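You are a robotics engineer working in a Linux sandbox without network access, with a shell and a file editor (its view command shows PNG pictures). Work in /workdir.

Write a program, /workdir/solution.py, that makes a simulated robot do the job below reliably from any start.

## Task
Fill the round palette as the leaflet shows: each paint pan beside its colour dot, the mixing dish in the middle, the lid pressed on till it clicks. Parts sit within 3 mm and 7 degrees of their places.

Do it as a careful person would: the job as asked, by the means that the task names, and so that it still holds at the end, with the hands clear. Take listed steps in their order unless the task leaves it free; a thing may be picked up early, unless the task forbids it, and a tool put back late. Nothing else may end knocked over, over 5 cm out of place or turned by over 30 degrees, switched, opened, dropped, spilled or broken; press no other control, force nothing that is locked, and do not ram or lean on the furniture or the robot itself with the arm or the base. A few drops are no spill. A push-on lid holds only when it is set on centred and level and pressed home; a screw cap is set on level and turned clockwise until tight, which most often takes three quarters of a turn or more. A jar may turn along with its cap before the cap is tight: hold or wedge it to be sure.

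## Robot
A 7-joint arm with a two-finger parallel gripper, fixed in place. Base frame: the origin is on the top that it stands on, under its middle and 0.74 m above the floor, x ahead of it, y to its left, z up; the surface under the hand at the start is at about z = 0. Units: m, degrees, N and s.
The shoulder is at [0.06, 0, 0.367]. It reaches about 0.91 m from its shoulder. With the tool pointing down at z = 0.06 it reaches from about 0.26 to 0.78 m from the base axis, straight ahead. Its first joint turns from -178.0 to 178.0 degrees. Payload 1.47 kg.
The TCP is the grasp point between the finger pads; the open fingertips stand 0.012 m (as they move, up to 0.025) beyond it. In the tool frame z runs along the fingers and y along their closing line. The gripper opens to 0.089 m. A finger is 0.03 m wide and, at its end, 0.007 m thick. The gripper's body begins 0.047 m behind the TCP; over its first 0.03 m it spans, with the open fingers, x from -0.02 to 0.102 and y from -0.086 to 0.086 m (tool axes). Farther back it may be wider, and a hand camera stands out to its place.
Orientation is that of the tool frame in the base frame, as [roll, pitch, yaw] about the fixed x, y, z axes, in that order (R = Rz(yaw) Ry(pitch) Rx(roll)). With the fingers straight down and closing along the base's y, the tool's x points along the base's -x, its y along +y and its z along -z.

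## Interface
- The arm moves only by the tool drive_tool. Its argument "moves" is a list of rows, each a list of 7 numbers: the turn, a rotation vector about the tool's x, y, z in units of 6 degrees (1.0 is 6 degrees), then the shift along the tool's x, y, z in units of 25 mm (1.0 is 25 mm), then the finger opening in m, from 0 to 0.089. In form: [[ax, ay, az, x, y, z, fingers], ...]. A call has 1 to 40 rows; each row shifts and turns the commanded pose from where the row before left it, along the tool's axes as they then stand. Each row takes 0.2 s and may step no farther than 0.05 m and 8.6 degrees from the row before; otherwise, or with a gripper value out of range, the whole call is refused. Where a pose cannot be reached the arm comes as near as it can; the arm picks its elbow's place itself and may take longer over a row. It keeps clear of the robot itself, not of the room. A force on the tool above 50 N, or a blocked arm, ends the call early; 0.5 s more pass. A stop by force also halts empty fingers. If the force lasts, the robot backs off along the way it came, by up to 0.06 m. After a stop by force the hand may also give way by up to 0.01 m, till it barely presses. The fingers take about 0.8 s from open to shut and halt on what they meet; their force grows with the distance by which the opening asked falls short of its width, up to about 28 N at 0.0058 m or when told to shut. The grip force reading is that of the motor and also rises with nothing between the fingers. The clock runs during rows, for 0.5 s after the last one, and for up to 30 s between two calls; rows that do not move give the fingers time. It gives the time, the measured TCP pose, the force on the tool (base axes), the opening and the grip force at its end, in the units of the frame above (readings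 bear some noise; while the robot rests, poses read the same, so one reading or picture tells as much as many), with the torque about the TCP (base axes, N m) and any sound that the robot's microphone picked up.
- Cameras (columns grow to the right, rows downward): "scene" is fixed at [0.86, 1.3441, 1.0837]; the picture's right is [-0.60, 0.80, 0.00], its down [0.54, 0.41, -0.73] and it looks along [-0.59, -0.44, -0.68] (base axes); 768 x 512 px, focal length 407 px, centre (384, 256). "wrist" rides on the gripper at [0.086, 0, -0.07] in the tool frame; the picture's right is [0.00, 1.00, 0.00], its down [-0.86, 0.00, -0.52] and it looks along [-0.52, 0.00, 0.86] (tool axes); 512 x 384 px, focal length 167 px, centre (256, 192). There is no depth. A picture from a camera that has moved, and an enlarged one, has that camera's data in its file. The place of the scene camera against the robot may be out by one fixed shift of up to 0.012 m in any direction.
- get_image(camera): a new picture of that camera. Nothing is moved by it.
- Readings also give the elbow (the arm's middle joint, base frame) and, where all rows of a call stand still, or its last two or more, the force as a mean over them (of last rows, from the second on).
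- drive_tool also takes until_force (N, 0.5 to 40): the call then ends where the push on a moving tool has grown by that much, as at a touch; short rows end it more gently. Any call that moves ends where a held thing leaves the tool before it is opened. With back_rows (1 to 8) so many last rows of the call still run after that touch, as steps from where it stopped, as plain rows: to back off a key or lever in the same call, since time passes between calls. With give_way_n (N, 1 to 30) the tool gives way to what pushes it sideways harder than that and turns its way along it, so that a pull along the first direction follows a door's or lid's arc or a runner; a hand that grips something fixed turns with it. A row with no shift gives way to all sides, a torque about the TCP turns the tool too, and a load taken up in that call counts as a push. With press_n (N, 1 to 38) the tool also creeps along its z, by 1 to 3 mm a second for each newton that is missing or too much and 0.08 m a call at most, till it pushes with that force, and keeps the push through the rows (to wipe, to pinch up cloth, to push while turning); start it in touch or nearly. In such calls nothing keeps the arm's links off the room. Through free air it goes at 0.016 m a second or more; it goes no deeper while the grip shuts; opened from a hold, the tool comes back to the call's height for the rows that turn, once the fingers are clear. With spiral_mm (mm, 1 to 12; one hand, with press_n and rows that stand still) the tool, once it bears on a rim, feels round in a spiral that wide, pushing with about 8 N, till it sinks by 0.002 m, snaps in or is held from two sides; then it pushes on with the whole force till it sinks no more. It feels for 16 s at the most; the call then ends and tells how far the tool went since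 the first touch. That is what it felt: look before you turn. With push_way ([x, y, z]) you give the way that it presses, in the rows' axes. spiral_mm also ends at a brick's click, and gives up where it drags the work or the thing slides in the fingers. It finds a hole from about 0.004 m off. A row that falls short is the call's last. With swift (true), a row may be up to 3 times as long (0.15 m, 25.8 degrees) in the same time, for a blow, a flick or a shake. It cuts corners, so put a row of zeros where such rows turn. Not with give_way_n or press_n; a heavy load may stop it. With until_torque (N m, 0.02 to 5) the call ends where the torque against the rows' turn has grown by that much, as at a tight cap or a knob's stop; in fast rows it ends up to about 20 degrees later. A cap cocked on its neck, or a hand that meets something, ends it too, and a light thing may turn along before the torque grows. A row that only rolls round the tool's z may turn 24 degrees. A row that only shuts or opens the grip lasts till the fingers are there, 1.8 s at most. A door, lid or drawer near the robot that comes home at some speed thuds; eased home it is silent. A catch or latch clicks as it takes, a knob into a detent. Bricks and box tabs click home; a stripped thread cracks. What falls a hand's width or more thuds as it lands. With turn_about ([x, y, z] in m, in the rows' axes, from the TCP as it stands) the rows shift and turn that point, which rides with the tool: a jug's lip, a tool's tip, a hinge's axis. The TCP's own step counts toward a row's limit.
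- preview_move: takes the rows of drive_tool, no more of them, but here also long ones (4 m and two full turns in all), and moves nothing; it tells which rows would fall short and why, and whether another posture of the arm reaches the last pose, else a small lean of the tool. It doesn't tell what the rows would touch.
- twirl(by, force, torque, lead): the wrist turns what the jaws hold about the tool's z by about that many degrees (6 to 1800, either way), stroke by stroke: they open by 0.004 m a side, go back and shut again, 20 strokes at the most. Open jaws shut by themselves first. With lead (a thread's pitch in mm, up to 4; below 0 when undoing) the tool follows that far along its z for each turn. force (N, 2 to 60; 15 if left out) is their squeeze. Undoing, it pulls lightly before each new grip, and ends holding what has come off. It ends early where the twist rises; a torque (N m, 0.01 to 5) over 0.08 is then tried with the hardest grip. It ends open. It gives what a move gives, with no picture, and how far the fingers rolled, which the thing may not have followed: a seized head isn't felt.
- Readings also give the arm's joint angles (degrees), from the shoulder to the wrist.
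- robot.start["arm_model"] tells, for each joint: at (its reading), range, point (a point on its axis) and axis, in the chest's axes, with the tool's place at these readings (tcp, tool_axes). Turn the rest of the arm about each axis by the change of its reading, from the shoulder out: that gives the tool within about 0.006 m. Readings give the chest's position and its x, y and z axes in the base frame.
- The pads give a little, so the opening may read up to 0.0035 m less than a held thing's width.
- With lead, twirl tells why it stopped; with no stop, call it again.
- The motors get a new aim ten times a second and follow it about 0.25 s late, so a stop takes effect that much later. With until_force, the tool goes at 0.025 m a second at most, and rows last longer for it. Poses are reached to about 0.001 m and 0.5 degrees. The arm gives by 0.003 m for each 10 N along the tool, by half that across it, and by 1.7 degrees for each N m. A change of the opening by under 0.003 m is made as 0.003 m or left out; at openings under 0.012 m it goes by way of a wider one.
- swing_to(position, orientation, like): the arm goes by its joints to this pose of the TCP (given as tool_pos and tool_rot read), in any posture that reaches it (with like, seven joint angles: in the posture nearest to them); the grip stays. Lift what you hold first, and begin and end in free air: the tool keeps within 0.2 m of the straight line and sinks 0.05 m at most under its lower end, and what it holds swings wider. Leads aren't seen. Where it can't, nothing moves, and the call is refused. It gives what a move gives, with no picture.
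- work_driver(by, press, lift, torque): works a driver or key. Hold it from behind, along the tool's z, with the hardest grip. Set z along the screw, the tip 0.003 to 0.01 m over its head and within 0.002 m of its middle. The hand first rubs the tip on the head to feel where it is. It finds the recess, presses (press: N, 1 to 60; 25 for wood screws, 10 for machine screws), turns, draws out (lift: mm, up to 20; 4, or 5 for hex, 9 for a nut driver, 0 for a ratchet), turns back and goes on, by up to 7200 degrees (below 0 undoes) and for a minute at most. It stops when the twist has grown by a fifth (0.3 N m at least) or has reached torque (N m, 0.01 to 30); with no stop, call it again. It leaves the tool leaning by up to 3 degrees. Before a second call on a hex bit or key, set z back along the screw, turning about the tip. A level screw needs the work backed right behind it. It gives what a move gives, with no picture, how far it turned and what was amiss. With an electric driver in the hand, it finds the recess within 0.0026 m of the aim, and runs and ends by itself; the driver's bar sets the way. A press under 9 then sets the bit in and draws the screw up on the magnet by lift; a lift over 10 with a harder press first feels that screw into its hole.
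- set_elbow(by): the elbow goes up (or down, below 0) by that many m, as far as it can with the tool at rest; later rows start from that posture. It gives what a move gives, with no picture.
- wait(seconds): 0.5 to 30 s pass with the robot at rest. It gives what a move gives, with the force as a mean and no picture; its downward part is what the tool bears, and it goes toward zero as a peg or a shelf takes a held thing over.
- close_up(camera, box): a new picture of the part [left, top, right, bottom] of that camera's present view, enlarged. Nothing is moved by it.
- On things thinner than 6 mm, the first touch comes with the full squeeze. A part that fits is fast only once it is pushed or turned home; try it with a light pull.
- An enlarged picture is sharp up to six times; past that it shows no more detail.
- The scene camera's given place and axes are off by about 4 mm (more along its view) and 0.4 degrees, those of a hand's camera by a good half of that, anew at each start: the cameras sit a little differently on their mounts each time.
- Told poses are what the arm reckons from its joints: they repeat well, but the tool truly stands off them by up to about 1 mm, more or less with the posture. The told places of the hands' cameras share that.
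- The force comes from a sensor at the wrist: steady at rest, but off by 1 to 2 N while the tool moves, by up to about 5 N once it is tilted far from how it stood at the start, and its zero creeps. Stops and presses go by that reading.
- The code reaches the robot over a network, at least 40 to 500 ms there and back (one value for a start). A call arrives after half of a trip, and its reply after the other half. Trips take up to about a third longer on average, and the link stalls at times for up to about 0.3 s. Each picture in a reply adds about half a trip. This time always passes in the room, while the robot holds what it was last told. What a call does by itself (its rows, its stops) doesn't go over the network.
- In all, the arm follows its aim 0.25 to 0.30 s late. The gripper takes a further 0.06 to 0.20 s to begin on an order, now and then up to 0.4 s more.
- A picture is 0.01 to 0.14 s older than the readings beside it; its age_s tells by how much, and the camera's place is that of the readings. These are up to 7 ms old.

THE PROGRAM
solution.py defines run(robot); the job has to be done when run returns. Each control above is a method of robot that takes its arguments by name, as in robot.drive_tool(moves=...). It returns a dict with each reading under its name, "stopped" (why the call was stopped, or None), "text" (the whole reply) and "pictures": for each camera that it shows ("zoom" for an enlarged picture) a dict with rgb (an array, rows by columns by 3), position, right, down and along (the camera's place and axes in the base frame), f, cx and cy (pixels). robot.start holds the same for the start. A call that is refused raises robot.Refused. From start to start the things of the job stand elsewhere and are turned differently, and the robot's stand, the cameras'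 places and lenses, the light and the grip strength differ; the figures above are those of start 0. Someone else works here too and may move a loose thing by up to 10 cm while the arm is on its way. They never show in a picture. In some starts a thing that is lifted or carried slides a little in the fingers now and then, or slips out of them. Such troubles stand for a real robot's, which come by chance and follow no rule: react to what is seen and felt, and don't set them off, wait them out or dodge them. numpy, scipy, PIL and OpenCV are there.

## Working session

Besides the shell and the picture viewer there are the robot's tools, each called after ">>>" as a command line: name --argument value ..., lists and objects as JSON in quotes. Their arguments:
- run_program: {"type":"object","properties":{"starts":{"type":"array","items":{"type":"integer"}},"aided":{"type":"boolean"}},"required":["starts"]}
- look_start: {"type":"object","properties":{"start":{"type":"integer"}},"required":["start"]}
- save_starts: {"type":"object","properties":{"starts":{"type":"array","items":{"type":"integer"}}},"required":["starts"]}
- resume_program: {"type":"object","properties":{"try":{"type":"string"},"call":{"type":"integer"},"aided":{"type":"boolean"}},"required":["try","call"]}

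Start 0 reads:
time: 0.0
tool_pos: [0.4878, -0.2169, 0.2735]
tool_rot: [-180.0, -0.1, 180.0]
wrist_force: [0.0, 0.0, 0.0]
moment: [0.0, 0.0, 0.0]
opening: 0.0888
grasp_force: 0.1
joint angles: [-27.7, 5.2, 0.9, 119.9, -0.1, 55.0, 153.2]
elbow: [0.1299, -0.0359, 0.6538]
chest position: [0.0001, -0.0, 0.3669]
chest axes: [[1.0, -0.0002, 0.0], [0.0002, 1.0, 0.0], [0.0, 0.0, 1.0]]
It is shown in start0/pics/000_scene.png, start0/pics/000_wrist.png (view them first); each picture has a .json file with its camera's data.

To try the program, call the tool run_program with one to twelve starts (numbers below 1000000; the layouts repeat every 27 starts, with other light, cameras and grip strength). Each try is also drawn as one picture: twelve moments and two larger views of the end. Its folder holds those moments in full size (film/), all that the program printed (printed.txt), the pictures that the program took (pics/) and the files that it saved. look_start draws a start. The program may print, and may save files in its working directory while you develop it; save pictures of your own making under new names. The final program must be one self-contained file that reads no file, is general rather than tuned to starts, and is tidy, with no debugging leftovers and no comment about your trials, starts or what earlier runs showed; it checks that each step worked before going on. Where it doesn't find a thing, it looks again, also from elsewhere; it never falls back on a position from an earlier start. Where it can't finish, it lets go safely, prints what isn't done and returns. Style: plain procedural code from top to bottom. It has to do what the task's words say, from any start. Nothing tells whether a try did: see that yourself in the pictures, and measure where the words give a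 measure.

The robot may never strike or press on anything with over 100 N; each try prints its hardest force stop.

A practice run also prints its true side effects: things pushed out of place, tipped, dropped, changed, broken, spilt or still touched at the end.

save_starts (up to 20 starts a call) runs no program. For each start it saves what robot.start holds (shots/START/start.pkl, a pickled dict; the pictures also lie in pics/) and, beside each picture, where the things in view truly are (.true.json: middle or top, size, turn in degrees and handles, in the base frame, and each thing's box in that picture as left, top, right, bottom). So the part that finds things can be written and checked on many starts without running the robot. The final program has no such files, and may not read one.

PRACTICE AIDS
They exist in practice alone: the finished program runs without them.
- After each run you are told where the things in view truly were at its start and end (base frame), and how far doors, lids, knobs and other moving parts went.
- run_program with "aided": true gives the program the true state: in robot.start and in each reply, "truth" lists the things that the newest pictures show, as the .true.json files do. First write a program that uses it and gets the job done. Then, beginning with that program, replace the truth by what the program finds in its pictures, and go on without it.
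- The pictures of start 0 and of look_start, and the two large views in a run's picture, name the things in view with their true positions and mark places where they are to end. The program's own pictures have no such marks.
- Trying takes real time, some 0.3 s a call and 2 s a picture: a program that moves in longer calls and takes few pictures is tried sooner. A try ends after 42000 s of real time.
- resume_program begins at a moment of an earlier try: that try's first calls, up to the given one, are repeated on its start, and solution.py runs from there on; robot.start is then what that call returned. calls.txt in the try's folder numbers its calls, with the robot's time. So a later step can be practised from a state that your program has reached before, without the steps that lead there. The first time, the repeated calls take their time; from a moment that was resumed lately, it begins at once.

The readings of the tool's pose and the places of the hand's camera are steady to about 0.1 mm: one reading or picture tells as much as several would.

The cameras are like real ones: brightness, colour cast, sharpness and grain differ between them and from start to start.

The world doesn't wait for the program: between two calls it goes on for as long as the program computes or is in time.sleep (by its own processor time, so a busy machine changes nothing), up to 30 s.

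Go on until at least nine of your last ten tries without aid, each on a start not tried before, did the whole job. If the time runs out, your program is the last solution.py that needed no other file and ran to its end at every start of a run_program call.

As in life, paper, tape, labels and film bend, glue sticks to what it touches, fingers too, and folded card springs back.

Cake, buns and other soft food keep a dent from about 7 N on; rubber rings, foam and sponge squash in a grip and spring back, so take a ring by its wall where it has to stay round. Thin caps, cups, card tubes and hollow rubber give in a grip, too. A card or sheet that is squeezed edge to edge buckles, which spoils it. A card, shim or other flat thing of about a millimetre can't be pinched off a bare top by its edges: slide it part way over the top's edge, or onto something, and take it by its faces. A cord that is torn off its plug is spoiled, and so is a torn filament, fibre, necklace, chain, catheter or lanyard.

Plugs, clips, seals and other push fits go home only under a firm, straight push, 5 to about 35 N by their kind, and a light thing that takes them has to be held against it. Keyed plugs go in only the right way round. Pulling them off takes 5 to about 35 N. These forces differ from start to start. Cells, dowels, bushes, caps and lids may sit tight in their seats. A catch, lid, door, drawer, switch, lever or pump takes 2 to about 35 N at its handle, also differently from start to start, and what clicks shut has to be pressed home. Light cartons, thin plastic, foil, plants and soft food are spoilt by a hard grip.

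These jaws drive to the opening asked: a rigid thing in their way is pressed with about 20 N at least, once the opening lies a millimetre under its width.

```bash
cd /workdir; ls -laR . | head -50; cat start0/pics/*.json; nproc; python3 --version
```

```text
.:
total 16
drwxr-xr-x  4 agent agent 4096 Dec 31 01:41 .
drwxr-xr-x 22 root  root  4096 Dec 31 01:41 ..
drwxr-xr-x  2 agent agent 4096 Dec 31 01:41 pics
drwxr-xr-x  3 agent agent 4096 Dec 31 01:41 start0

./pics:
total 8
drwxr-xr-x 2 agent agent 4096 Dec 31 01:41 .
drwxr-xr-x 4 agent agent 4096 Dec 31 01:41 ..

./start0:
total 12
drwxr-xr-x 3 agent agent 4096 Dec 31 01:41 .
drwxr-xr-x 4 agent agent 4096 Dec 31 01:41 ..
drwxr-xr-x 2 agent agent 4096 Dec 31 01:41 pics

./start0/pics:
total 1020
drwxr-xr-x 2 agent agent   4096 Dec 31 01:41 .
drwxr-xr-x 3 agent agent   4096 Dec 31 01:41 ..
-rw-r--r-- 1 agent agent    196 Jan  1  1970 000_scene.json
-rw-r--r-- 1 agent agent 701295 Jan  1  1970 000_scene.png
-rw-r--r-- 1 agent agent    193 Jan  1  1970 000_wrist.json
-rw-r--r-- 1 agent agent 322649 Jan  1  1970 000_wrist.png
{"position": [0.86, 1.3441, 1.0837], "right": [-0.6007, 0.7995, 0.0], "down": [0.5438, 0.4085, -0.7331], "along": [-0.5861, -0.4403, -0.6802], "f": 406.7, "cx": 384.0, "cy": 256.0, "age_s": 0.083}{"position": [0.4024, -0.2168, 0.345], "right": [0.0016, 1.0, 0.0032], "down": [0.8566, -0.003, 0.5159], "along": [0.5159, 0.002, -0.8566], "f": 166.6, "cx": 256.0, "cy": 192.0, "age_s": 0.086}2
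Python 3.13.15
```

View /workdir/start0/pics/000_scene.png

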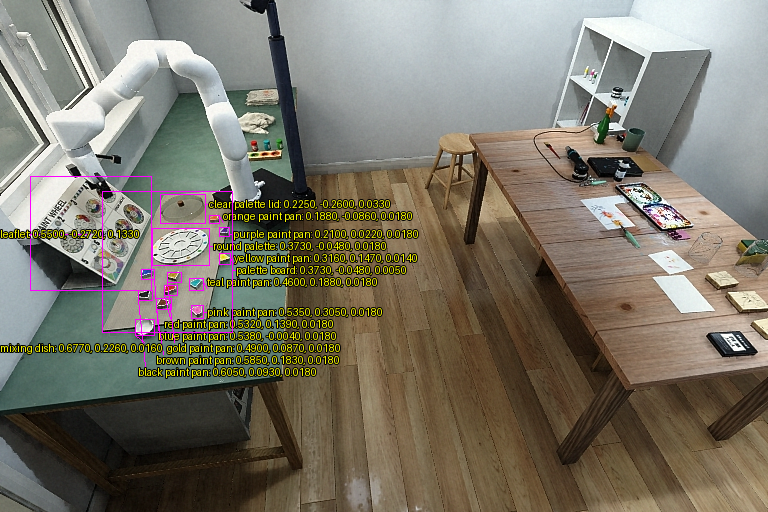

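View /workdir/start0/pics/000_wrist.png

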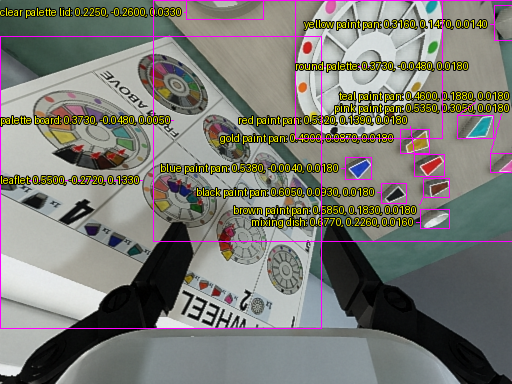

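>>> save_starts --starts '[0,1,2,3,4,5,6,7,8,9,10,11,12,13]'

```text
shots/0: start.pkl, pics/000_scene.true.json, pics/000_wrist.true.json
shots/1: start.pkl, pics/000_scene.true.json, pics/000_wrist.true.json
shots/2: start.pkl, pics/000_scene.true.json, pics/000_wrist.true.json
shots/3: start.pkl, pics/000_scene.true.json, pics/000_wrist.true.json
shots/4: start.pkl, pics/000_scene.true.json, pics/000_wrist.true.json
shots/5: start.pkl, pics/000_scene.true.json, pics/000_wrist.true.json
shots/6: start.pkl, pics/000_scene.true.json, pics/000_wrist.true.json
shots/7: start.pkl, pics/000_scene.true.json, pics/000_wrist.true.json
shots/8: start.pkl, pics/000_scene.true.json, pics/000_wrist.true.json
shots/9: start.pkl, pics/000_scene.true.json, pics/000_wrist.true.json
shots/10: start.pkl, pics/000_scene.true.json, pics/000_wrist.true.json
shots/11: start.pkl, pics/000_scene.true.json, pics/000_wrist.true.json
shots/12: start.pkl, pics/000_scene.true.json, pics/000_wrist.true.json
shots/13: start.pkl, pics/000_scene.true.json, pics/000_wrist.true.json
```

>>> look_start --start 1

```text
time: 0.0
tool_pos: [0.3758, 0.1097, 0.2761]
tool_rot: [-180.0, 0.0, -179.8]
wrist_force: [0.0, 0.0, 0.0]
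moment: [0.0, 0.0, 0.0]
opening: 0.0887
grasp_force: 0.0
joint angles: [69.4, -33.7, -46.9, 146.8, -27.7, 60.8, -138.0]
elbow: [0.0491, -0.1378, 0.6311]
chest position: [-0.0, 0.0001, 0.3669]
chest axes: [[1.0, 0.0, 0.0], [0.0, 1.0, 0.0], [0.0, 0.0, 1.0]]
pictures: runs/002_start1/pics/000_scene.png, runs/002_start1/pics/000_wrist.png
```

```bash
cd /workdir; ls -R shots/0; cat shots/0/pics/000_scene.true.json; echo; cat shots/0/pics/000_wrist.true.json; python3 -c "
import pickle
d=pickle.load(open('shots/0/start.pkl','rb'))
for k,v in d.items():
    if k=='pictures':
        for c,p in v.items(): print(c,{a:(b if a!='rgb' else b.shape) for a,b in p.items()})
    else: print(k,repr(v))
"; pip list 2>/dev/null
```

```text
shots/0:
pics
start.pkl

shots/0/pics:
000_scene.json
000_scene.png
000_scene.true.json
000_wrist.json
000_wrist.png
000_wrist.true.json
{"time_s": 0.0, "things": [{"name": "yellow paint pan", "centre": [0.316, 0.147, 0.014], "size": [0.037, 0.036, 0.017], "yaw": -10.0, "tilt": 15, "foot_top_z": [-0.001, 0.029], "box": [219, 253, 230, 264]}, {"name": "orange paint pan", "centre": [0.188, -0.086, 0.018], "size": [0.037, 0.036, 0.017], "yaw": 61.0, "tilt": 0, "foot_top_z": [0.009, 0.026], "box": [209, 215, 219, 223]}, {"name": "red paint pan", "centre": [0.532, 0.139, 0.018], "size": [0.037, 0.036, 0.017], "yaw": -130.0, "tilt": 0, "foot_top_z": [0.009, 0.026], "box": [164, 285, 177, 295]}, {"name": "pink paint pan", "centre": [0.535, 0.305, 0.018], "size": [0.037, 0.036, 0.017], "yaw": 161.0, "tilt": 0, "foot_top_z": [0.009, 0.026], "box": [191, 305, 203, 318]}, {"name": "purple paint pan", "centre": [0.21, 0.022, 0.018], "size": [0.037, 0.036, 0.017], "yaw": -55.0, "tilt": 0, "foot_top_z": [0.009, 0.026], "box": [219, 227, 229, 236]}, {"name": "blue paint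 pan", "centre": [0.538, -0.004, 0.018], "size": [0.037, 0.036, 0.017], "yaw": -132.0, "tilt": 0, "foot_top_z": [0.009, 0.026], "box": [141, 269, 154, 279]}, {"name": "teal paint pan", "centre": [0.46, 0.188, 0.018], "size": [0.037, 0.036, 0.017], "yaw": -85.0, "tilt": 0, "foot_top_z": [0.009, 0.026], "box": [189, 278, 203, 290]}, {"name": "gold paint pan", "centre": [0.49, 0.087, 0.018], "size": [0.037, 0.036, 0.017], "yaw": 35.0, "tilt": 0, "foot_top_z": [0.009, 0.026], "box": [167, 272, 181, 282]}, {"name": "brown paint pan", "centre": [0.585, 0.183, 0.018], "size": [0.037, 0.036, 0.017], "yaw": -147.0, "tilt": 0, "foot_top_z": [0.009, 0.026], "box": [156, 298, 171, 309]}, {"name": "black paint pan", "centre": [0.605, 0.093, 0.018], "size": [0.037, 0.036, 0.017], "yaw": 49.0, "tilt": 0, "foot_top_z": [0.009, 0.026], "box": [138, 290, 152, 300]}, {"name": "mixing dish", "centre": [0.677, 0.226, 0.016], "size": [0.054, 0.054, 0.022], "yaw": 159.0, "tilt": 17, "foot_top_z": [-0.005, 0.037], "box": [135, 319, 154, 335]}, {"name": "clear palette lid", "centre": [0.225, -0.26, 0.033], "size": [0.178, 0.178, 0.048], "yaw": -135.0, "tilt": 0, "foot_top_z": [0.009, 0.057], "box": [160, 194, 205, 223]}, {"name": "leaflet", "centre": [0.55, -0.272, 0.133], "size": [0.42, 0.193, 0.265], "yaw": -137.0, "tilt": 0, "foot_top_z": [0.0, 0.265], "box": [30, 176, 151, 290]}, {"name": "round palette", "centre": [0.373, -0.048, 0.018], "size": [0.212, 0.212, 0.017], "yaw": -135.0, "tilt": 0, "foot_top_z": [0.009, 0.026], "box": [152, 228, 209, 265]}, {"name": "palette board", "centre": [0.373, -0.048, 0.005], "size": [0.79, 0.33, 0.009], "yaw": -135.0, "tilt": 0, "foot_top_z": [0.0, 0.009], "box": [102, 191, 232, 332]}]}
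{"time_s": 0.0, "things": [{"name": "yellow paint pan", "centre": [0.316, 0.147, 0.014], "size": [0.037, 0.036, 0.017], "yaw": -10.0, "tilt": 15, "foot_top_z": [-0.001, 0.029], "box": [494, 5, 512, 40]}, {"name": "orange paint pan", "centre": [0.188, -0.086, 0.018], "size": [0.037, 0.036, 0.017], "yaw": 61.0, "tilt": 0, "foot_top_z": [0.009, 0.026]}, {"name": "red paint pan", "centre": [0.532, 0.139, 0.018], "size": [0.037, 0.036, 0.017], "yaw": -130.0, "tilt": 0, "foot_top_z": [0.009, 0.026], "box": [414, 154, 444, 176]}, {"name": "pink paint pan", "centre": [0.535, 0.305, 0.018], "size": [0.037, 0.036, 0.017], "yaw": 161.0, "tilt": 0, "foot_top_z": [0.009, 0.026], "box": [490, 153, 512, 172]}, {"name": "purple paint pan", "centre": [0.21, 0.022, 0.018], "size": [0.037, 0.036, 0.017], "yaw": -55.0, "tilt": 0, "foot_top_z": [0.009, 0.026]}, {"name": "blue paint pan", "centre": [0.538, -0.004, 0.018], "size": [0.037, 0.036, 0.017], "yaw": -132.0, "tilt": 0, "foot_top_z": [0.009, 0.026], "box": [345, 157, 371, 179]}, {"name": "teal paint pan", "centre": [0.46, 0.188, 0.018], "size": [0.037, 0.036, 0.017], "yaw": -85.0, "tilt": 0, "foot_top_z": [0.009, 0.026], "box": [457, 115, 493, 138]}, {"name": "gold paint pan", "centre": [0.49, 0.087, 0.018], "size": [0.037, 0.036, 0.017], "yaw": 35.0, "tilt": 0, "foot_top_z": [0.009, 0.026], "box": [400, 129, 429, 153]}, {"name": "brown paint pan", "centre": [0.585, 0.183, 0.018], "size": [0.037, 0.036, 0.017], "yaw": -147.0, "tilt": 0, "foot_top_z": [0.009, 0.026], "box": [423, 178, 449, 197]}, {"name": "black paint pan", "centre": [0.605, 0.093, 0.018], "size": [0.037, 0.036, 0.017], "yaw": 49.0, "tilt": 0, "foot_top_z": [0.009, 0.026], "box": [381, 183, 406, 203]}, {"name": "mixing dish", "centre": [0.677, 0.226, 0.016], "size": [0.054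, 0.054, 0.022], "yaw": 159.0, "tilt": 17, "foot_top_z": [-0.005, 0.037], "box": [420, 209, 449, 228]}, {"name": "clear palette lid", "centre": [0.225, -0.26, 0.033], "size": [0.178, 0.178, 0.048], "yaw": -135.0, "tilt": 0, "foot_top_z": [0.009, 0.057], "box": [186, 0, 263, 19]}, {"name": "leaflet", "centre": [0.55, -0.272, 0.133], "size": [0.42, 0.193, 0.265], "yaw": -137.0, "tilt": 0, "foot_top_z": [0.0, 0.265], "box": [0, 36, 321, 328]}, {"name": "round palette", "centre": [0.373, -0.048, 0.018], "size": [0.212, 0.212, 0.017], "yaw": -135.0, "tilt": 0, "foot_top_z": [0.009, 0.026], "box": [295, 0, 442, 138]}, {"name": "palette board", "centre": [0.373, -0.048, 0.005], "size": [0.79, 0.33, 0.009], "yaw": -135.0, "tilt": 0, "foot_top_z": [0.0, 0.009], "box": [153, 0, 512, 241]}]}stopped None
text 'time: 0.0\ntool_pos: [0.4878, -0.2169, 0.2735]\ntool_rot: [-180.0, -0.1, 180.0]\nwrist_force: [0.0, 0.0, 0.0]\nmoment: [0.0, 0.0, 0.0]\nopening: 0.0888\ngrasp_force: 0.1\njoint angles: [-27.7, 5.2, 0.9, 119.9, -0.1, 55.0, 153.2]\nelbow: [0.1299, -0.0359, 0.6538]\nchest position: [0.0001, -0.0, 0.3669]\nchest axes: [[1.0, -0.0002, 0.0], [0.0002, 1.0, 0.0], [0.0, 0.0, 1.0]]'
time 0.0
tool_pos [0.4878, -0.2169, 0.2735]
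tool_rot [-180.0, -0.1, 180.0]
wrist_force [0.0, 0.0, 0.0]
moment [0.0, 0.0, 0.0]
opening 0.0888
grasp_force 0.1
joint angles [-27.7, 5.2, 0.9, 119.9, -0.1, 55.0, 153.2]
elbow [0.1299, -0.0359, 0.6538]
chest position [0.0001, -0.0, 0.3669]
chest axes [[1.0, -0.0002, 0.0], [0.0002, 1.0, 0.0], [0.0, 0.0, 1.0]]
scene {'position': array([0.86  , 1.3441, 1.0837]), 'right': array([-0.6007,  0.7995,  0.    ]), 'down': array([ 0.5438,  0.4085, -0.7331]), 'along': array([-0.5861, -0.4403, -0.6802]), 'f': 406.7, 'cx': 384.0, 'cy': 256.0, 'age_s': 0.083, 'rgb': (512, 768, 3)}
wrist {'position': array([ 0.4024, -0.2168,  0.345 ]), 'right': array([0.0016, 1.    , 0.0032]), 'down': array([ 0.8566, -0.003 ,  0.5159]), 'along': array([ 0.5159,  0.002 , -0.8566]), 'f': 166.6, 'cx': 256.0, 'cy': 192.0, 'age_s': 0.086, 'rgb': (384, 512, 3)}
arm_model {'at': [-27.74, 5.24, 0.88, 119.86, -0.08, 54.97, 153.21], 'range': [[-175.0, 175.0], [-116.0, 118.0], [-175.0, 175.0], [-3.0, 181.0], [-175.0, 175.0], [-95.0, 178.0], [-175.0, 175.0]], 'point': [[0.06, 0.0, 0.0], [0.06, 0.0, 0.0], [0.0837, -0.0125, 0.2918], [0.1303, -0.0361, 0.287], [0.4201, -0.1827, 0.1535], [0.4201, -0.1827, 0.1535], [0.4879, -0.2169, 0.0564]], 'axis': [[0.0, 0.0, 1.0], [0.4654, 0.8851, 0.0], [0.0809, -0.0425, 0.9958], [0.4519, 0.8921, 0.0014], [0.7302, -0.369, -0.575], [0.4512, 0.8924, 0.0002], [-0.001, 0.0008, -1.0]], 'slides': [False, False, False, False, False, False, False], 'tcp': [0.4877, -0.2168, -0.0934], 'tool_axes': [[-1.0, 0.0005, 0.001], [0.0005, 1.0, 0.0008], [-0.001, 0.0008, -1.0]]}
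```

View /workdir/runs/002_start1/pics/000_scene.png

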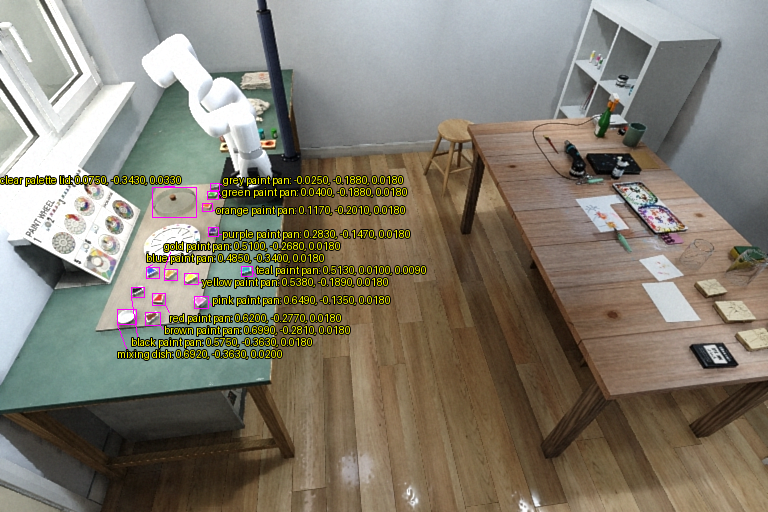

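View /workdir/runs/002_start1/pics/000_wrist.png

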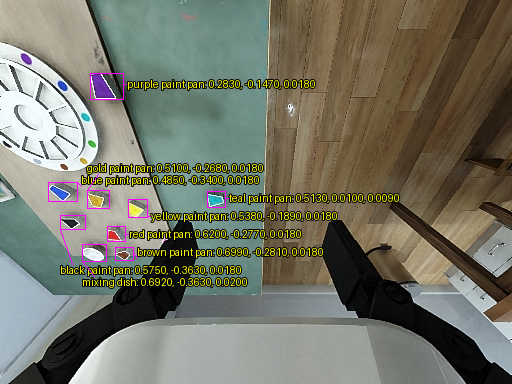

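>>> save_starts --starts '[14,15,16,17,18,19,20,21,22,23,24,25,26]'

```text
shots/14: start.pkl, pics/000_scene.true.json, pics/000_wrist.true.json
shots/15: start.pkl, pics/000_scene.true.json, pics/000_wrist.true.json
shots/16: start.pkl, pics/000_scene.true.json, pics/000_wrist.true.json
shots/17: start.pkl, pics/000_scene.true.json, pics/000_wrist.true.json
shots/18: start.pkl, pics/000_scene.true.json, pics/000_wrist.true.json
shots/19: start.pkl, pics/000_scene.true.json, pics/000_wrist.true.json
shots/20: start.pkl, pics/000_scene.true.json, pics/000_wrist.true.json
shots/21: start.pkl, pics/000_scene.true.json, pics/000_wrist.true.json
shots/22: start.pkl, pics/000_scene.true.json, pics/000_wrist.true.json
shots/23: start.pkl, pics/000_scene.true.json, pics/000_wrist.true.json
shots/24: start.pkl, pics/000_scene.true.json, pics/000_wrist.true.json
shots/25: start.pkl, pics/000_scene.true.json, pics/000_wrist.true.json
shots/26: start.pkl, pics/000_scene.true.json, pics/000_wrist.true.json
```

```bash
cd /workdir; cat > lst.py <<'E'
import json,pickle,sys,numpy as np
for s in map(int,sys.argv[1:]):
    d=pickle.load(open(f'shots/{s}/start.pkl','rb'))
    T={}
    for c in('scene','wrist'):
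        for t in json.load(open(f'shots/{s}/pics/000_{c}.true.json'))['things']: T[t['name']]=t
    print('==',s,d['tool_pos'],d['tool_rot'],d['joint angles'],d['scene']['position'],d['scene']['f'],d['wrist']['f'])
    for n,t in T.items():
        c=t['centre']
        print('   %-22s'%n,c,'r=%.3f'%np.hypot(c[0],c[1]),t['size'],t['yaw'],t['tilt'],t['foot_top_z'],{k:v for k,v in t.items() if k not in('name','centre','size','yaw','tilt','foot_top_z','box')})
E
python3 lst.py 1 2 3 4 5 6 7 8; python3 -c "import cv2,scipy,numpy,PIL;print(cv2.__version__,scipy.__version__,numpy.__version__)"; python3 -c "import matplotlib"; free -g
```

```text
4.12.0 1.16.1 2.3.5
               total        used        free      shared  buff/cache   available
Mem:               3           0           3           0           0           3
Swap:              0           0           0Traceback (most recent call last):
  File "/workdir/lst.py", line 7, in <module>
    print('==',s,d['tool_pos'],d['tool_rot'],d['joint angles'],d['scene']['position'],d['scene']['f'],d['wrist']['f'])
                                                               ~^^^^^^^^^
KeyError: 'scene'
Traceback (most recent call last):
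  File "<string>", line 1, in <module>
    import matplotlib
ModuleNotFoundError: No module named 'matplotlib'
```

```bash
cd /workdir; sed -i "s/d\['scene'\]/d['pictures']['scene']/g; s/d\['wrist'\]/d['pictures']['wrist']/g" lst.py; python3 lst.py 1 2 3 4 5 6 7 8
```

```text
== 1 [0.3758, 0.1097, 0.2761] [-180.0, 0.0, -179.8] [69.4, -33.7, -46.9, 146.8, -27.7, 60.8, -138.0] [1.5918 0.3988 1.1631] 406.3 166.6
   yellow paint pan       [0.538, -0.189, 0.018] r=0.570 [0.037, 0.036, 0.017] 54.0 0 [0.009, 0.026] {}
   orange paint pan       [0.117, -0.201, 0.018] r=0.233 [0.037, 0.036, 0.017] -7.0 0 [0.009, 0.026] {}
   red paint pan          [0.62, -0.277, 0.018] r=0.679 [0.037, 0.036, 0.017] -102.0 0 [0.009, 0.026] {}
   pink paint pan         [0.649, -0.135, 0.018] r=0.663 [0.037, 0.036, 0.017] -41.0 0 [0.009, 0.026] {}
   purple paint pan       [0.283, -0.147, 0.018] r=0.319 [0.037, 0.036, 0.017] -89.0 0 [0.009, 0.026] {}
   blue paint pan         [0.485, -0.34, 0.018] r=0.592 [0.037, 0.036, 0.017] -55.0 0 [0.009, 0.026] {}
   teal paint pan         [0.513, 0.01, 0.009] r=0.513 [0.037, 0.036, 0.017] -178.0 0 [0.0, 0.017] {}
   green paint pan        [0.04, -0.188, 0.018] r=0.192 [0.037, 0.036, 0.017] 160.0 0 [0.009, 0.026] {}
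   gold paint pan         [0.51, -0.268, 0.018] r=0.576 [0.037, 0.036, 0.017] 68.0 0 [0.009, 0.026] {}
   brown paint pan        [0.699, -0.281, 0.018] r=0.753 [0.037, 0.036, 0.017] -148.0 0 [0.009, 0.026] {}
   grey paint pan         [-0.025, -0.188, 0.018] r=0.190 [0.037, 0.036, 0.017] 172.0 0 [0.009, 0.026] {}
   black paint pan        [0.575, -0.363, 0.018] r=0.680 [0.037, 0.036, 0.017] -165.0 0 [0.009, 0.026] {}
   mixing dish            [0.692, -0.363, 0.02] r=0.781 [0.054, 0.054, 0.022] 157.0 0 [0.009, 0.031] {}
   clear palette lid      [0.075, -0.343, 0.033] r=0.351 [0.178, 0.178, 0.048] 180.0 0 [0.009, 0.057] {}
== 2 [0.2242, -0.3269, 0.2471] [-180.0, 0.0, -180.0] [-68.1, -13.6, 4.7, 145.3, 1.5, 48.2, 115.6] [1.3626 0.5516 1.3926] 428.4 166.6
   yellow paint pan       [0.395, -0.193, 0.018] r=0.440 [0.037, 0.036, 0.017] -168.0 0 [0.009, 0.026] {}
   orange paint pan       [0.005, -0.188, 0.018] r=0.188 [0.037, 0.036, 0.017] 160.0 0 [0.009, 0.026] {}
   red paint pan          [0.475, -0.278, 0.018] r=0.550 [0.037, 0.036, 0.017] -175.0 0 [0.009, 0.026] {}
   pink paint pan         [0.555, -0.193, 0.018] r=0.588 [0.037, 0.036, 0.017] -155.0 0 [0.009, 0.026] {}
   purple paint pan       [0.127, -0.152, 0.018] r=0.198 [0.037, 0.036, 0.017] 36.0 0 [0.009, 0.026] {}
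   blue paint pan         [0.419, -0.36, 0.018] r=0.552 [0.037, 0.036, 0.017] -10.0 0 [0.009, 0.026] {}
   teal paint pan         [0.475, -0.193, 0.018] r=0.513 [0.037, 0.036, 0.017] -168.0 0 [0.009, 0.026] {}
   green paint pan        [-0.06, -0.188, 0.018] r=0.197 [0.037, 0.036, 0.017] 160.0 0 [0.009, 0.026] {}
   gold paint pan         [0.378, -0.303, 0.018] r=0.484 [0.037, 0.036, 0.017] 102.0 0 [0.009, 0.026] {}
   brown paint pan        [0.624, -0.297, 0.018] r=0.691 [0.037, 0.036, 0.017] -159.0 0 [0.009, 0.026] {}
   grey paint pan         [-0.125, -0.188, 0.018] r=0.226 [0.037, 0.036, 0.017] 172.0 0 [0.009, 0.026] {}
   black paint pan        [0.504, -0.432, 0.018] r=0.664 [0.037, 0.036, 0.017] 81.0 0 [0.009, 0.026] {}
   mixing dish            [0.574, -0.473, 0.017] r=0.744 [0.054, 0.054, 0.022] 95.0 21 [-0.004, 0.038] {}
   clear palette lid      [-0.025, -0.343, 0.033] r=0.344 [0.178, 0.178, 0.048] -180.0 0 [0.009, 0.057] {}
   round palette          [0.23, -0.298, 0.018] r=0.376 [0.212, 0.212, 0.017] -180.0 0 [0.009, 0.026] {}
   palette board          [0.23, -0.298, 0.005] r=0.376 [0.79, 0.33, 0.009] -180.0 0 [0.0, 0.009] {}
== 3 [0.4458, 0.2941, 0.3068] [180.0, 0.1, -179.9] [26.6, 4.1, 11.0, 115.6, -1.0, 60.3, -142.0] [0.6398 1.8306 0.4816] 388.9 166.6
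   yellow paint pan       [0.366, 0.054, 0.018] r=0.370 [0.037, 0.036, 0.017] -178.0 0 [0.009, 0.026] {}
   red paint pan          [0.445, 0.077, 0.018] r=0.452 [0.037, 0.036, 0.017] 18.0 0 [0.009, 0.026] {}
   pink paint pan         [0.531, 0.228, 0.014] r=0.578 [0.037, 0.036, 0.017] -31.0 22 [0.0, 0.029] {}
   purple paint pan       [0.124, -0.161, 0.018] r=0.203 [0.037, 0.036, 0.017] 150.0 0 [0.009, 0.026] {}
   blue paint pan         [0.544, -0.072, 0.018] r=0.549 [0.037, 0.036, 0.017] -56.0 0 [0.009, 0.026] {}
   teal paint pan         [0.391, 0.168, 0.018] r=0.426 [0.037, 0.036, 0.017] -150.0 0 [0.009, 0.026] {}
   gold paint pan         [0.408, -0.014, 0.018] r=0.408 [0.037, 0.036, 0.017] -180.0 0 [0.009, 0.026] {}
   brown paint pan        [0.581, 0.13, 0.018] r=0.595 [0.037, 0.036, 0.017] 109.0 0 [0.009, 0.026] {}
   black paint pan        [0.522, 0.008, 0.018] r=0.522 [0.037, 0.036, 0.017] -120.0 0 [0.009, 0.026] {}
   mixing dish            [0.639, -0.028, 0.018] r=0.640 [0.054, 0.054, 0.022] -91.0 22 [-0.007, 0.042] {}
   clear palette lid      [0.154, -0.331, 0.033] r=0.365 [0.178, 0.178, 0.048] -135.0 0 [0.009, 0.057] {}
== 4 [0.4478, 0.1198, 0.311] [-179.9, 0.2, -179.8] [93.3, -33.1, -66.6, 129.8, -32.8, 68.2, -136.3] [1.5908 0.3134 1.1559] 408.4 166.6
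   yellow paint pan       [0.447, -0.142, 0.018] r=0.469 [0.037, 0.036, 0.017] 149.0 0 [0.009, 0.026] {}
   orange paint pan       [0.105, -0.188, 0.018] r=0.215 [0.037, 0.036, 0.017] 160.0 0 [0.009, 0.026] {}
   red paint pan          [0.575, -0.278, 0.018] r=0.639 [0.037, 0.036, 0.017] -175.0 0 [0.009, 0.026] {}
   pink paint pan         [0.708, -0.219, 0.018] r=0.741 [0.037, 0.036, 0.017] 85.0 0 [0.009, 0.026] {}
   purple paint pan       [0.173, -0.213, 0.018] r=0.274 [0.037, 0.036, 0.017] 12.0 0 [0.009, 0.026] {}
   blue paint pan         [0.512, -0.374, 0.018] r=0.634 [0.037, 0.036, 0.017] 28.0 0 [0.009, 0.026] {}
   teal paint pan         [0.562, -0.22, 0.018] r=0.604 [0.037, 0.036, 0.017] 93.0 0 [0.009, 0.026] {}
   green paint pan        [0.04, -0.188, 0.018] r=0.192 [0.037, 0.036, 0.017] 160.0 0 [0.009, 0.026] {}
   gold paint pan         [0.504, -0.307, 0.018] r=0.590 [0.037, 0.036, 0.017] -100.0 0 [0.009, 0.026] {}
   brown paint pan        [0.655, -0.278, 0.018] r=0.712 [0.037, 0.036, 0.017] -155.0 0 [0.009, 0.026] {}
   grey paint pan         [-0.025, -0.188, 0.018] r=0.190 [0.037, 0.036, 0.017] 172.0 0 [0.009, 0.026] {}
   black paint pan        [0.625, -0.338, 0.018] r=0.711 [0.037, 0.036, 0.017] 97.0 0 [0.009, 0.026] {}
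   mixing dish            [0.646, -0.436, 0.02] r=0.779 [0.054, 0.054, 0.022] -29.0 0 [0.009, 0.031] {}
   clear palette lid      [0.075, -0.343, 0.033] r=0.351 [0.178, 0.178, 0.048] 180.0 0 [0.009, 0.057] {}
== 5 [0.2262, 0.3336, 0.2988] [179.9, 0.0, -180.0] [55.9, -17.0, 7.2, 139.1, 2.5, 57.7, -118.6] [0.7217 1.3554 1.3035] 406.7 166.6
   yellow paint pan       [0.421, 0.218, 0.018] r=0.474 [0.037, 0.036, 0.017] 75.0 0 [0.009, 0.026] {}
   orange paint pan       [0.207, -0.059, 0.018] r=0.215 [0.037, 0.036, 0.017] -155.0 0 [0.009, 0.026] {}
   red paint pan          [0.588, 0.22, 0.018] r=0.628 [0.037, 0.036, 0.017] 55.0 0 [0.009, 0.026] {}
   pink paint pan         [0.572, 0.439, 0.009] r=0.721 [0.037, 0.036, 0.017] 144.0 0 [0.0, 0.017] {}
   purple paint pan       [0.257, -0.009, 0.018] r=0.257 [0.037, 0.036, 0.017] -143.0 0 [0.009, 0.026] {}
   blue paint pan         [0.607, 0.093, 0.018] r=0.614 [0.037, 0.036, 0.017] -120.0 0 [0.009, 0.026] {}
   teal paint pan         [0.514, 0.398, 0.009] r=0.650 [0.037, 0.036, 0.017] 166.0 0 [0.0, 0.017] {}
   green paint pan        [0.161, -0.105, 0.018] r=0.192 [0.037, 0.036, 0.017] -155.0 0 [0.009, 0.026] {}
   gold paint pan         [0.547, 0.153, 0.018] r=0.568 [0.037, 0.036, 0.017] -130.0 0 [0.009, 0.026] {}
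   brown paint pan        [0.711, 0.288, 0.018] r=0.767 [0.037, 0.036, 0.017] -156.0 0 [0.009, 0.026] {}
   grey paint pan         [0.115, -0.151, 0.018] r=0.190 [0.037, 0.036, 0.017] -143.0 0 [0.009, 0.026] {}
   black paint pan        [0.663, 0.15, 0.018] r=0.680 [0.037, 0.036, 0.017] -120.0 0 [0.009, 0.026] {}
   mixing dish            [0.727, 0.199, 0.02] r=0.754 [0.054, 0.054, 0.022] -135.0 0 [0.009, 0.031] {}
   clear palette lid      [0.296, -0.19, 0.033] r=0.352 [0.178, 0.178, 0.048] -135.0 0 [0.009, 0.057] {}
== 6 [0.3664, 0.1617, 0.3136] [-180.0, 0.0, 180.0] [58.3, -26.3, -27.6, 141.5, -13.3, 62.7, -140.6] [1.0102 1.7445 1.1668] 508.0 166.6
   yellow paint pan       [0.361, 0.186, 0.015] r=0.406 [0.037, 0.036, 0.017] -120.0 22 [-0.002, 0.031] {}
   orange paint pan       [0.136, -0.129, 0.018] r=0.187 [0.037, 0.036, 0.017] -155.0 0 [0.009, 0.026] {}
   red paint pan          [0.559, 0.143, 0.018] r=0.577 [0.037, 0.036, 0.017] -44.0 0 [0.009, 0.026] {}
   pink paint pan         [0.575, 0.288, 0.018] r=0.643 [0.037, 0.036, 0.017] -99.0 0 [0.009, 0.026] {}
   purple paint pan       [0.202, -0.004, 0.018] r=0.202 [0.037, 0.036, 0.017] -107.0 0 [0.009, 0.026] {}
   blue paint pan         [0.536, 0.023, 0.018] r=0.536 [0.037, 0.036, 0.017] -120.0 0 [0.009, 0.026] {}
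   teal paint pan         [0.472, 0.251, 0.018] r=0.535 [0.037, 0.036, 0.017] 173.0 0 [0.009, 0.026] {}
   gold paint pan         [0.452, 0.112, 0.018] r=0.466 [0.037, 0.036, 0.017] 103.0 0 [0.009, 0.026] {}
   brown paint pan        [0.608, 0.185, 0.018] r=0.636 [0.037, 0.036, 0.017] -45.0 0 [0.009, 0.026] {}
   black paint pan        [0.619, 0.112, 0.018] r=0.629 [0.037, 0.036, 0.017] -27.0 0 [0.009, 0.026] {}
   mixing dish            [0.684, 0.214, 0.017] r=0.717 [0.054, 0.054, 0.022] -121.0 21 [-0.005, 0.039] {}
   clear palette lid      [0.225, -0.26, 0.033] r=0.344 [0.178, 0.178, 0.048] -135.0 0 [0.009, 0.057] {}
   round palette          [0.373, -0.048, 0.018] r=0.376 [0.212, 0.212, 0.017] -135.0 0 [0.009, 0.026] {}
   palette board          [0.373, -0.048, 0.005] r=0.376 [0.79, 0.33, 0.009] -135.0 0 [0.0, 0.009] {}
== 7 [0.4109, 0.1741, 0.3334] [-179.9, 0.0, 180.0] [71.9, -20.3, -41.1, 131.0, -14.7, 65.4, -141.2] [0.7816 1.3227 1.2937] 412.6 166.6
   yellow paint pan       [0.486, 0.214, 0.018] r=0.531 [0.037, 0.036, 0.017] -123.0 0 [0.009, 0.026] {}
   orange paint pan       [0.207, -0.059, 0.018] r=0.215 [0.037, 0.036, 0.017] -155.0 0 [0.009, 0.026] {}
   red paint pan          [0.626, 0.202, 0.018] r=0.658 [0.037, 0.036, 0.017] 36.0 0 [0.009, 0.026] {}
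   pink paint pan         [0.577, 0.39, 0.018] r=0.696 [0.037, 0.036, 0.017] -149.0 0 [0.009, 0.026] {}
   purple paint pan       [0.255, 0.076, 0.015] r=0.266 [0.037, 0.036, 0.017] -175.0 25 [-0.003, 0.034] {}
   blue paint pan         [0.672, 0.074, 0.018] r=0.676 [0.037, 0.036, 0.017] 44.0 0 [0.009, 0.026] {}
   teal paint pan         [0.518, 0.337, 0.016] r=0.618 [0.037, 0.036, 0.017] 128.0 27 [-0.001, 0.033] {}
   green paint pan        [0.161, -0.105, 0.018] r=0.192 [0.037, 0.036, 0.017] -155.0 0 [0.009, 0.026] {}
   gold paint pan         [0.54, 0.181, 0.018] r=0.570 [0.037, 0.036, 0.017] 40.0 0 [0.009, 0.026] {}
   brown paint pan        [0.691, 0.327, 0.018] r=0.764 [0.037, 0.036, 0.017] 166.0 0 [0.009, 0.026] {}
   grey paint pan         [0.115, -0.151, 0.018] r=0.190 [0.037, 0.036, 0.017] -143.0 0 [0.009, 0.026] {}
   black paint pan        [0.663, 0.15, 0.018] r=0.680 [0.037, 0.036, 0.017] -120.0 0 [0.009, 0.026] {}
   mixing dish            [0.713, 0.231, 0.02] r=0.749 [0.054, 0.054, 0.022] 117.0 0 [0.009, 0.031] {}
   clear palette lid      [0.296, -0.19, 0.033] r=0.352 [0.178, 0.178, 0.048] -135.0 0 [0.009, 0.057] {}
   round palette          [0.444, 0.023, 0.018] r=0.445 [0.212, 0.212, 0.017] -135.0 0 [0.009, 0.026] {}
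   palette board          [0.444, 0.023, 0.005] r=0.445 [0.79, 0.33, 0.009] -135.0 0 [0.0, 0.009] {}
== 8 [0.1697, -0.4167, 0.3202] [180.0, 0.0, 180.0] [-77.8, -6.8, 2.5, 125.7, 0.3, 61.2, 104.5] [1.4893 0.45   1.3222] 416.9 166.6
   yellow paint pan       [0.479, -0.145, 0.018] r=0.500 [0.037, 0.036, 0.017] 141.0 0 [0.009, 0.026] {}
   orange paint pan       [0.105, -0.188, 0.018] r=0.215 [0.037, 0.036, 0.017] 160.0 0 [0.009, 0.026] {}
   red paint pan          [0.632, -0.306, 0.018] r=0.702 [0.037, 0.036, 0.017] -17.0 0 [0.009, 0.026] {}
   pink paint pan         [0.693, -0.171, 0.018] r=0.714 [0.037, 0.036, 0.017] -131.0 0 [0.009, 0.026] {}
   purple paint pan       [0.227, -0.123, 0.014] r=0.258 [0.037, 0.036, 0.017] 0.0 22 [0.0, 0.029] {}
   blue paint pan         [0.476, -0.415, 0.018] r=0.632 [0.037, 0.036, 0.017] -74.0 0 [0.009, 0.026] {}
   teal paint pan         [0.575, -0.171, 0.018] r=0.600 [0.037, 0.036, 0.017] -24.0 0 [0.009, 0.026] {}
   green paint pan        [0.04, -0.188, 0.018] r=0.192 [0.037, 0.036, 0.017] 160.0 0 [0.009, 0.026] {}
   gold paint pan         [0.495, -0.278, 0.018] r=0.568 [0.037, 0.036, 0.017] -175.0 0 [0.009, 0.026] {}
   brown paint pan        [0.718, -0.269, 0.018] r=0.767 [0.037, 0.036, 0.017] -147.0 0 [0.009, 0.026] {}
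   grey paint pan         [-0.025, -0.188, 0.018] r=0.190 [0.037, 0.036, 0.017] 172.0 0 [0.009, 0.026] {}
   black paint pan        [0.566, -0.352, 0.018] r=0.667 [0.037, 0.036, 0.017] -162.0 0 [0.009, 0.026] {}
   mixing dish            [0.662, -0.439, 0.02] r=0.794 [0.054, 0.054, 0.022] -131.0 0 [0.009, 0.031] {}
   clear palette lid      [0.075, -0.343, 0.033] r=0.351 [0.178, 0.178, 0.048] -180.0 0 [0.009, 0.057] {}
   leaflet                [0.316, -0.579, 0.133] r=0.660 [0.42, 0.193, 0.265] 179.0 0 [0.0, 0.265] {}
   round palette          [0.33, -0.298, 0.018] r=0.445 [0.212, 0.212, 0.017] -180.0 0 [0.009, 0.026] {}
```

```bash
cd /workdir; cat > lst2.py <<'E'
import json,pickle,sys,numpy as np
for s in map(int,sys.argv[1:]):
    d=pickle.load(open(f'shots/{s}/start.pkl','rb'))
    T={}
    for c in('scene','wrist'):
        for t in json.load(open(f'shots/{s}/pics/000_{c}.true.json'))['things']: T[t['name']]=t
    P=[t for n,t in T.items() if 'pan' in n]
    rs=[np.hypot(*t['centre'][:2]) for t in P]
    f=lambda n:(T[n]['centre'][:2],T[n]['yaw']) if n in T else None
    dmin=min(np.hypot(a['centre'][0]-b['centre'][0],a['centre'][1]-b['centre'][1]) for a in P for b in P if a is not b)
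    D=T.get('mixing dish')
    print(s,'n',len(P),'r %.2f-%.2f'%(min(rs),max(rs)),'tilt',[t['tilt'] for t in P if t['tilt']],'off',sum(t['centre'][2]<.011 for t in P),'dmin %.3f'%dmin,'dish',D and ('%.3f'%np.hypot(*D['centre'][:2]),D['centre'][2],D['tilt']),'pal',f('round palette'),'lid',f('clear palette lid'),'leaf',f('leaflet'),'j',[int(x) for x in d['joint angles']], set(tuple(t['size']) for t in P))
E
python3 lst2.py $(seq 0 26)
cat > mont.py <<'E'
import cv2,numpy as np,sys
def mont(ims,cols):
    h=max(i.shape[0] for i in ims);w=max(i.shape[1] for i in ims)
    rows=(len(ims)+cols-1)//cols
    M=np.zeros((rows*h,cols*w,3),np.uint8)
    for k,i in enumerate(ims): M[k//cols*h:k//cols*h+i.shape[0],k%cols*w:k%cols*w+i.shape[1]]=i
    return M
E
python3 -c "
from mont import *
ims=[cv2.resize(cv2.imread(f'shots/{s}/pics/000_scene.png'),(512,341),interpolation=cv2.INTER_AREA) for s in range(2,14)]
cv2.imwrite('m1.png',mont(ims,3))
ims=[cv2.imread(f'shots/{s}/pics/000_wrist.png') for s in range(2,14)]
cv2.imwrite('m2.png',mont(ims,3))
"
```

```text
0 n 10 r 0.21-0.62 tilt [15] off 0 dmin 0.067 dish ('0.714', 0.016, 17) pal ([0.373, -0.048], -135.0) lid ([0.225, -0.26], -135.0) leaf ([0.55, -0.272], -137.0) j [-27, 5, 0, 119, 0, 55, 153] {(0.037, 0.036, 0.017)}
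1 n 12 r 0.19-0.75 tilt [] off 1 dmin 0.065 dish ('0.781', 0.02, 0) pal None lid ([0.075, -0.343], 180.0) leaf None j [69, -33, -46, 146, -27, 60, -138] {(0.037, 0.036, 0.017)}
2 n 12 r 0.19-0.69 tilt [] off 0 dmin 0.065 dish ('0.744', 0.017, 21) pal ([0.23, -0.298], -180.0) lid ([-0.025, -0.343], -180.0) leaf None j [-68, -13, 4, 145, 1, 48, 115] {(0.037, 0.036, 0.017)}
3 n 9 r 0.20-0.60 tilt [22] off 0 dmin 0.080 dish ('0.640', 0.018, 22) pal None lid ([0.154, -0.331], -135.0) leaf None j [26, 4, 11, 115, -1, 60, -142] {(0.037, 0.036, 0.017)}
4 n 12 r 0.19-0.74 tilt [] off 0 dmin 0.059 dish ('0.779', 0.02, 0) pal None lid ([0.075, -0.343], 180.0) leaf None j [93, -33, -66, 129, -32, 68, -136] {(0.037, 0.036, 0.017)}
5 n 12 r 0.19-0.77 tilt [] off 2 dmin 0.065 dish ('0.754', 0.02, 0) pal None lid ([0.296, -0.19], -135.0) leaf None j [55, -17, 7, 139, 2, 57, -118] {(0.037, 0.036, 0.017)}
6 n 10 r 0.19-0.64 tilt [22] off 0 dmin 0.065 dish ('0.717', 0.017, 21) pal ([0.373, -0.048], -135.0) lid ([0.225, -0.26], -135.0) leaf None j [58, -26, -27, 141, -13, 62, -140] {(0.037, 0.036, 0.017)}
7 n 12 r 0.19-0.76 tilt [25, 27] off 0 dmin 0.063 dish ('0.749', 0.02, 0) pal ([0.444, 0.023], -135.0) lid ([0.296, -0.19], -135.0) leaf None j [71, -20, -41, 131, -14, 65, -141] {(0.037, 0.036, 0.017)}
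8 n 12 r 0.19-0.77 tilt [22] off 0 dmin 0.065 dish ('0.794', 0.02, 0) pal ([0.33, -0.298], -180.0) lid ([0.075, -0.343], -180.0) leaf ([0.316, -0.579], 179.0) j [-77, -6, 2, 125, 0, 61, 104] {(0.037, 0.036, 0.017)}
9 n 11 r 0.19-0.77 tilt [23, 22] off 1 dmin 0.080 dish ('0.847', 0.017, 21) pal ([0.444, 0.023], -135.0) lid ([0.296, -0.19], -135.0) leaf ([0.644, -0.18], -136.0) j [91, -30, -69, 132, -31, 63, -139] {(0.037, 0.036, 0.017)}
10 n 12 r 0.19-0.78 tilt [21, 26] off 0 dmin 0.065 dish ('0.871', 0.016, 18) pal ([0.33, -0.298], -180.0) lid ([0.075, -0.343], 180.0) leaf None j [-71, -18, 5, 140, 1, 57, 112] {(0.037, 0.036, 0.017)}
11 n 12 r 0.19-0.73 tilt [] off 0 dmin 0.062 dish ('0.813', 0.02, 0) pal ([0.33, -0.298], -180.0) lid ([0.075, -0.343], 180.0) leaf None j [-21, -4, -11, 117, -1, 66, 147] {(0.037, 0.036, 0.017)}
12 n 9 r 0.24-0.63 tilt [] off 0 dmin 0.080 dish ('0.733', 0.02, 0) pal None lid ([0.389, -0.1], 86.0) leaf None j [98, 12, 5, 114, -1, 52, -75] {(0.037, 0.036, 0.017)}
13 n 12 r 0.19-0.71 tilt [20] off 1 dmin 0.065 dish ('0.779', 0.02, 0) pal ([0.023, -0.444], 135.0) lid ([-0.19, -0.296], 135.0) leaf ([-0.149, -0.679], 135.0) j [-115, 5, -3, 115, 0, 59, 61] {(0.037, 0.036, 0.017)}
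14 n 12 r 0.19-0.75 tilt [29] off 0 dmin 0.065 dish ('0.771', 0.02, 0) pal None lid ([0.296, -0.19], -135.0) leaf None j [36, 2, 6, 109, 0, 67, -137] {(0.037, 0.036, 0.017)}
15 n 12 r 0.19-0.77 tilt [17, 23] off 0 dmin 0.065 dish ('0.801', 0.02, 0) pal ([0.444, 0.023], -135.0) lid ([0.296, -0.19], -135.0) leaf ([0.647, -0.173], -135.0) j [-93, 44, 108, 120, -42, 80, -149] {(0.037, 0.036, 0.017)}
16 n 12 r 0.19-0.76 tilt [17] off 0 dmin 0.065 dish ('0.717', 0.02, 0) pal None lid ([0.075, -0.343], -180.0) leaf None j [92, -28, -69, 133, -30, 61, -139] {(0.037, 0.036, 0.017)}
17 n 12 r 0.19-0.75 tilt [20, 18] off 1 dmin 0.065 dish ('0.742', 0.02, 0) pal ([0.444, 0.023], -135.0) lid ([0.296, -0.19], -135.0) leaf None j [60, -28, -34, 146, -18, 59, -140] {(0.037, 0.036, 0.017)}
18 n 12 r 0.19-0.68 tilt [] off 0 dmin 0.062 dish ('0.753', 0.02, 0) pal ([0.444, 0.023], -135.0) lid ([0.264, -0.265], 43.0) leaf None j [40, -28, 4, 145, 2, 62, -136] {(0.037, 0.036, 0.017)}
19 n 12 r 0.19-0.74 tilt [] off 0 dmin 0.065 dish ('0.765', 0.02, 0) pal None lid ([0.296, -0.275], 43.0) leaf None j [53, 0, 5, 124, 0, 55, -121] {(0.037, 0.036, 0.017)}
20 n 12 r 0.19-0.85 tilt [] off 1 dmin 0.053 dish ('0.783', 0.02, 0) pal ([0.33, -0.298], -180.0) lid ([0.075, -0.343], 180.0) leaf None j [-47, -3, 2, 122, 0, 60, 134] {(0.037, 0.036, 0.017)}
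21 n 12 r 0.19-0.73 tilt [20] off 1 dmin 0.065 dish ('0.728', 0.02, 0) pal ([0.023, -0.444], 135.0) lid ([-0.189, -0.296], 135.0) leaf None j [-79, -7, 5, 135, 0, 52, 105] {(0.037, 0.036, 0.017)}
22 n 11 r 0.19-0.72 tilt [19, 20] off 0 dmin 0.061 dish ('0.784', 0.02, 0) pal ([0.444, 0.023], -135.0) lid ([0.296, -0.19], -135.0) leaf None j [38, -1, 6, 131, 0, 49, -135] {(0.037, 0.036, 0.017)}
23 n 9 r 0.16-0.69 tilt [] off 0 dmin 0.068 dish ('0.713', 0.017, 22) pal ([0.373, -0.048], -135.0) lid ([0.225, -0.26], -135.0) leaf None j [41, -18, 7, 146, 3, 51, -133] {(0.037, 0.036, 0.017)}
24 n 11 r 0.19-0.71 tilt [18] off 0 dmin 0.067 dish ('0.775', 0.02, 0) pal ([0.444, 0.023], -135.0) lid ([0.271, -0.277], -49.0) leaf ([0.645, -0.184], -135.0) j [-60, -14, 33, 128, 8, 64, 148] {(0.037, 0.036, 0.017)}
25 n 12 r 0.19-0.74 tilt [] off 1 dmin 0.061 dish ('0.786', 0.02, 0) pal ([0.444, 0.023], -135.0) lid ([0.296, -0.19], -135.0) leaf None j [87, -32, -70, 133, -34, 63, -142] {(0.037, 0.036, 0.017)}
26 n 11 r 0.19-0.71 tilt [] off 1 dmin 0.055 dish ('0.801', 0.017, 19) pal None lid ([0.296, -0.19], -135.0) leaf None j [70, 9, 5, 117, -1, 52, -102] {(0.037, 0.036, 0.017)}
```

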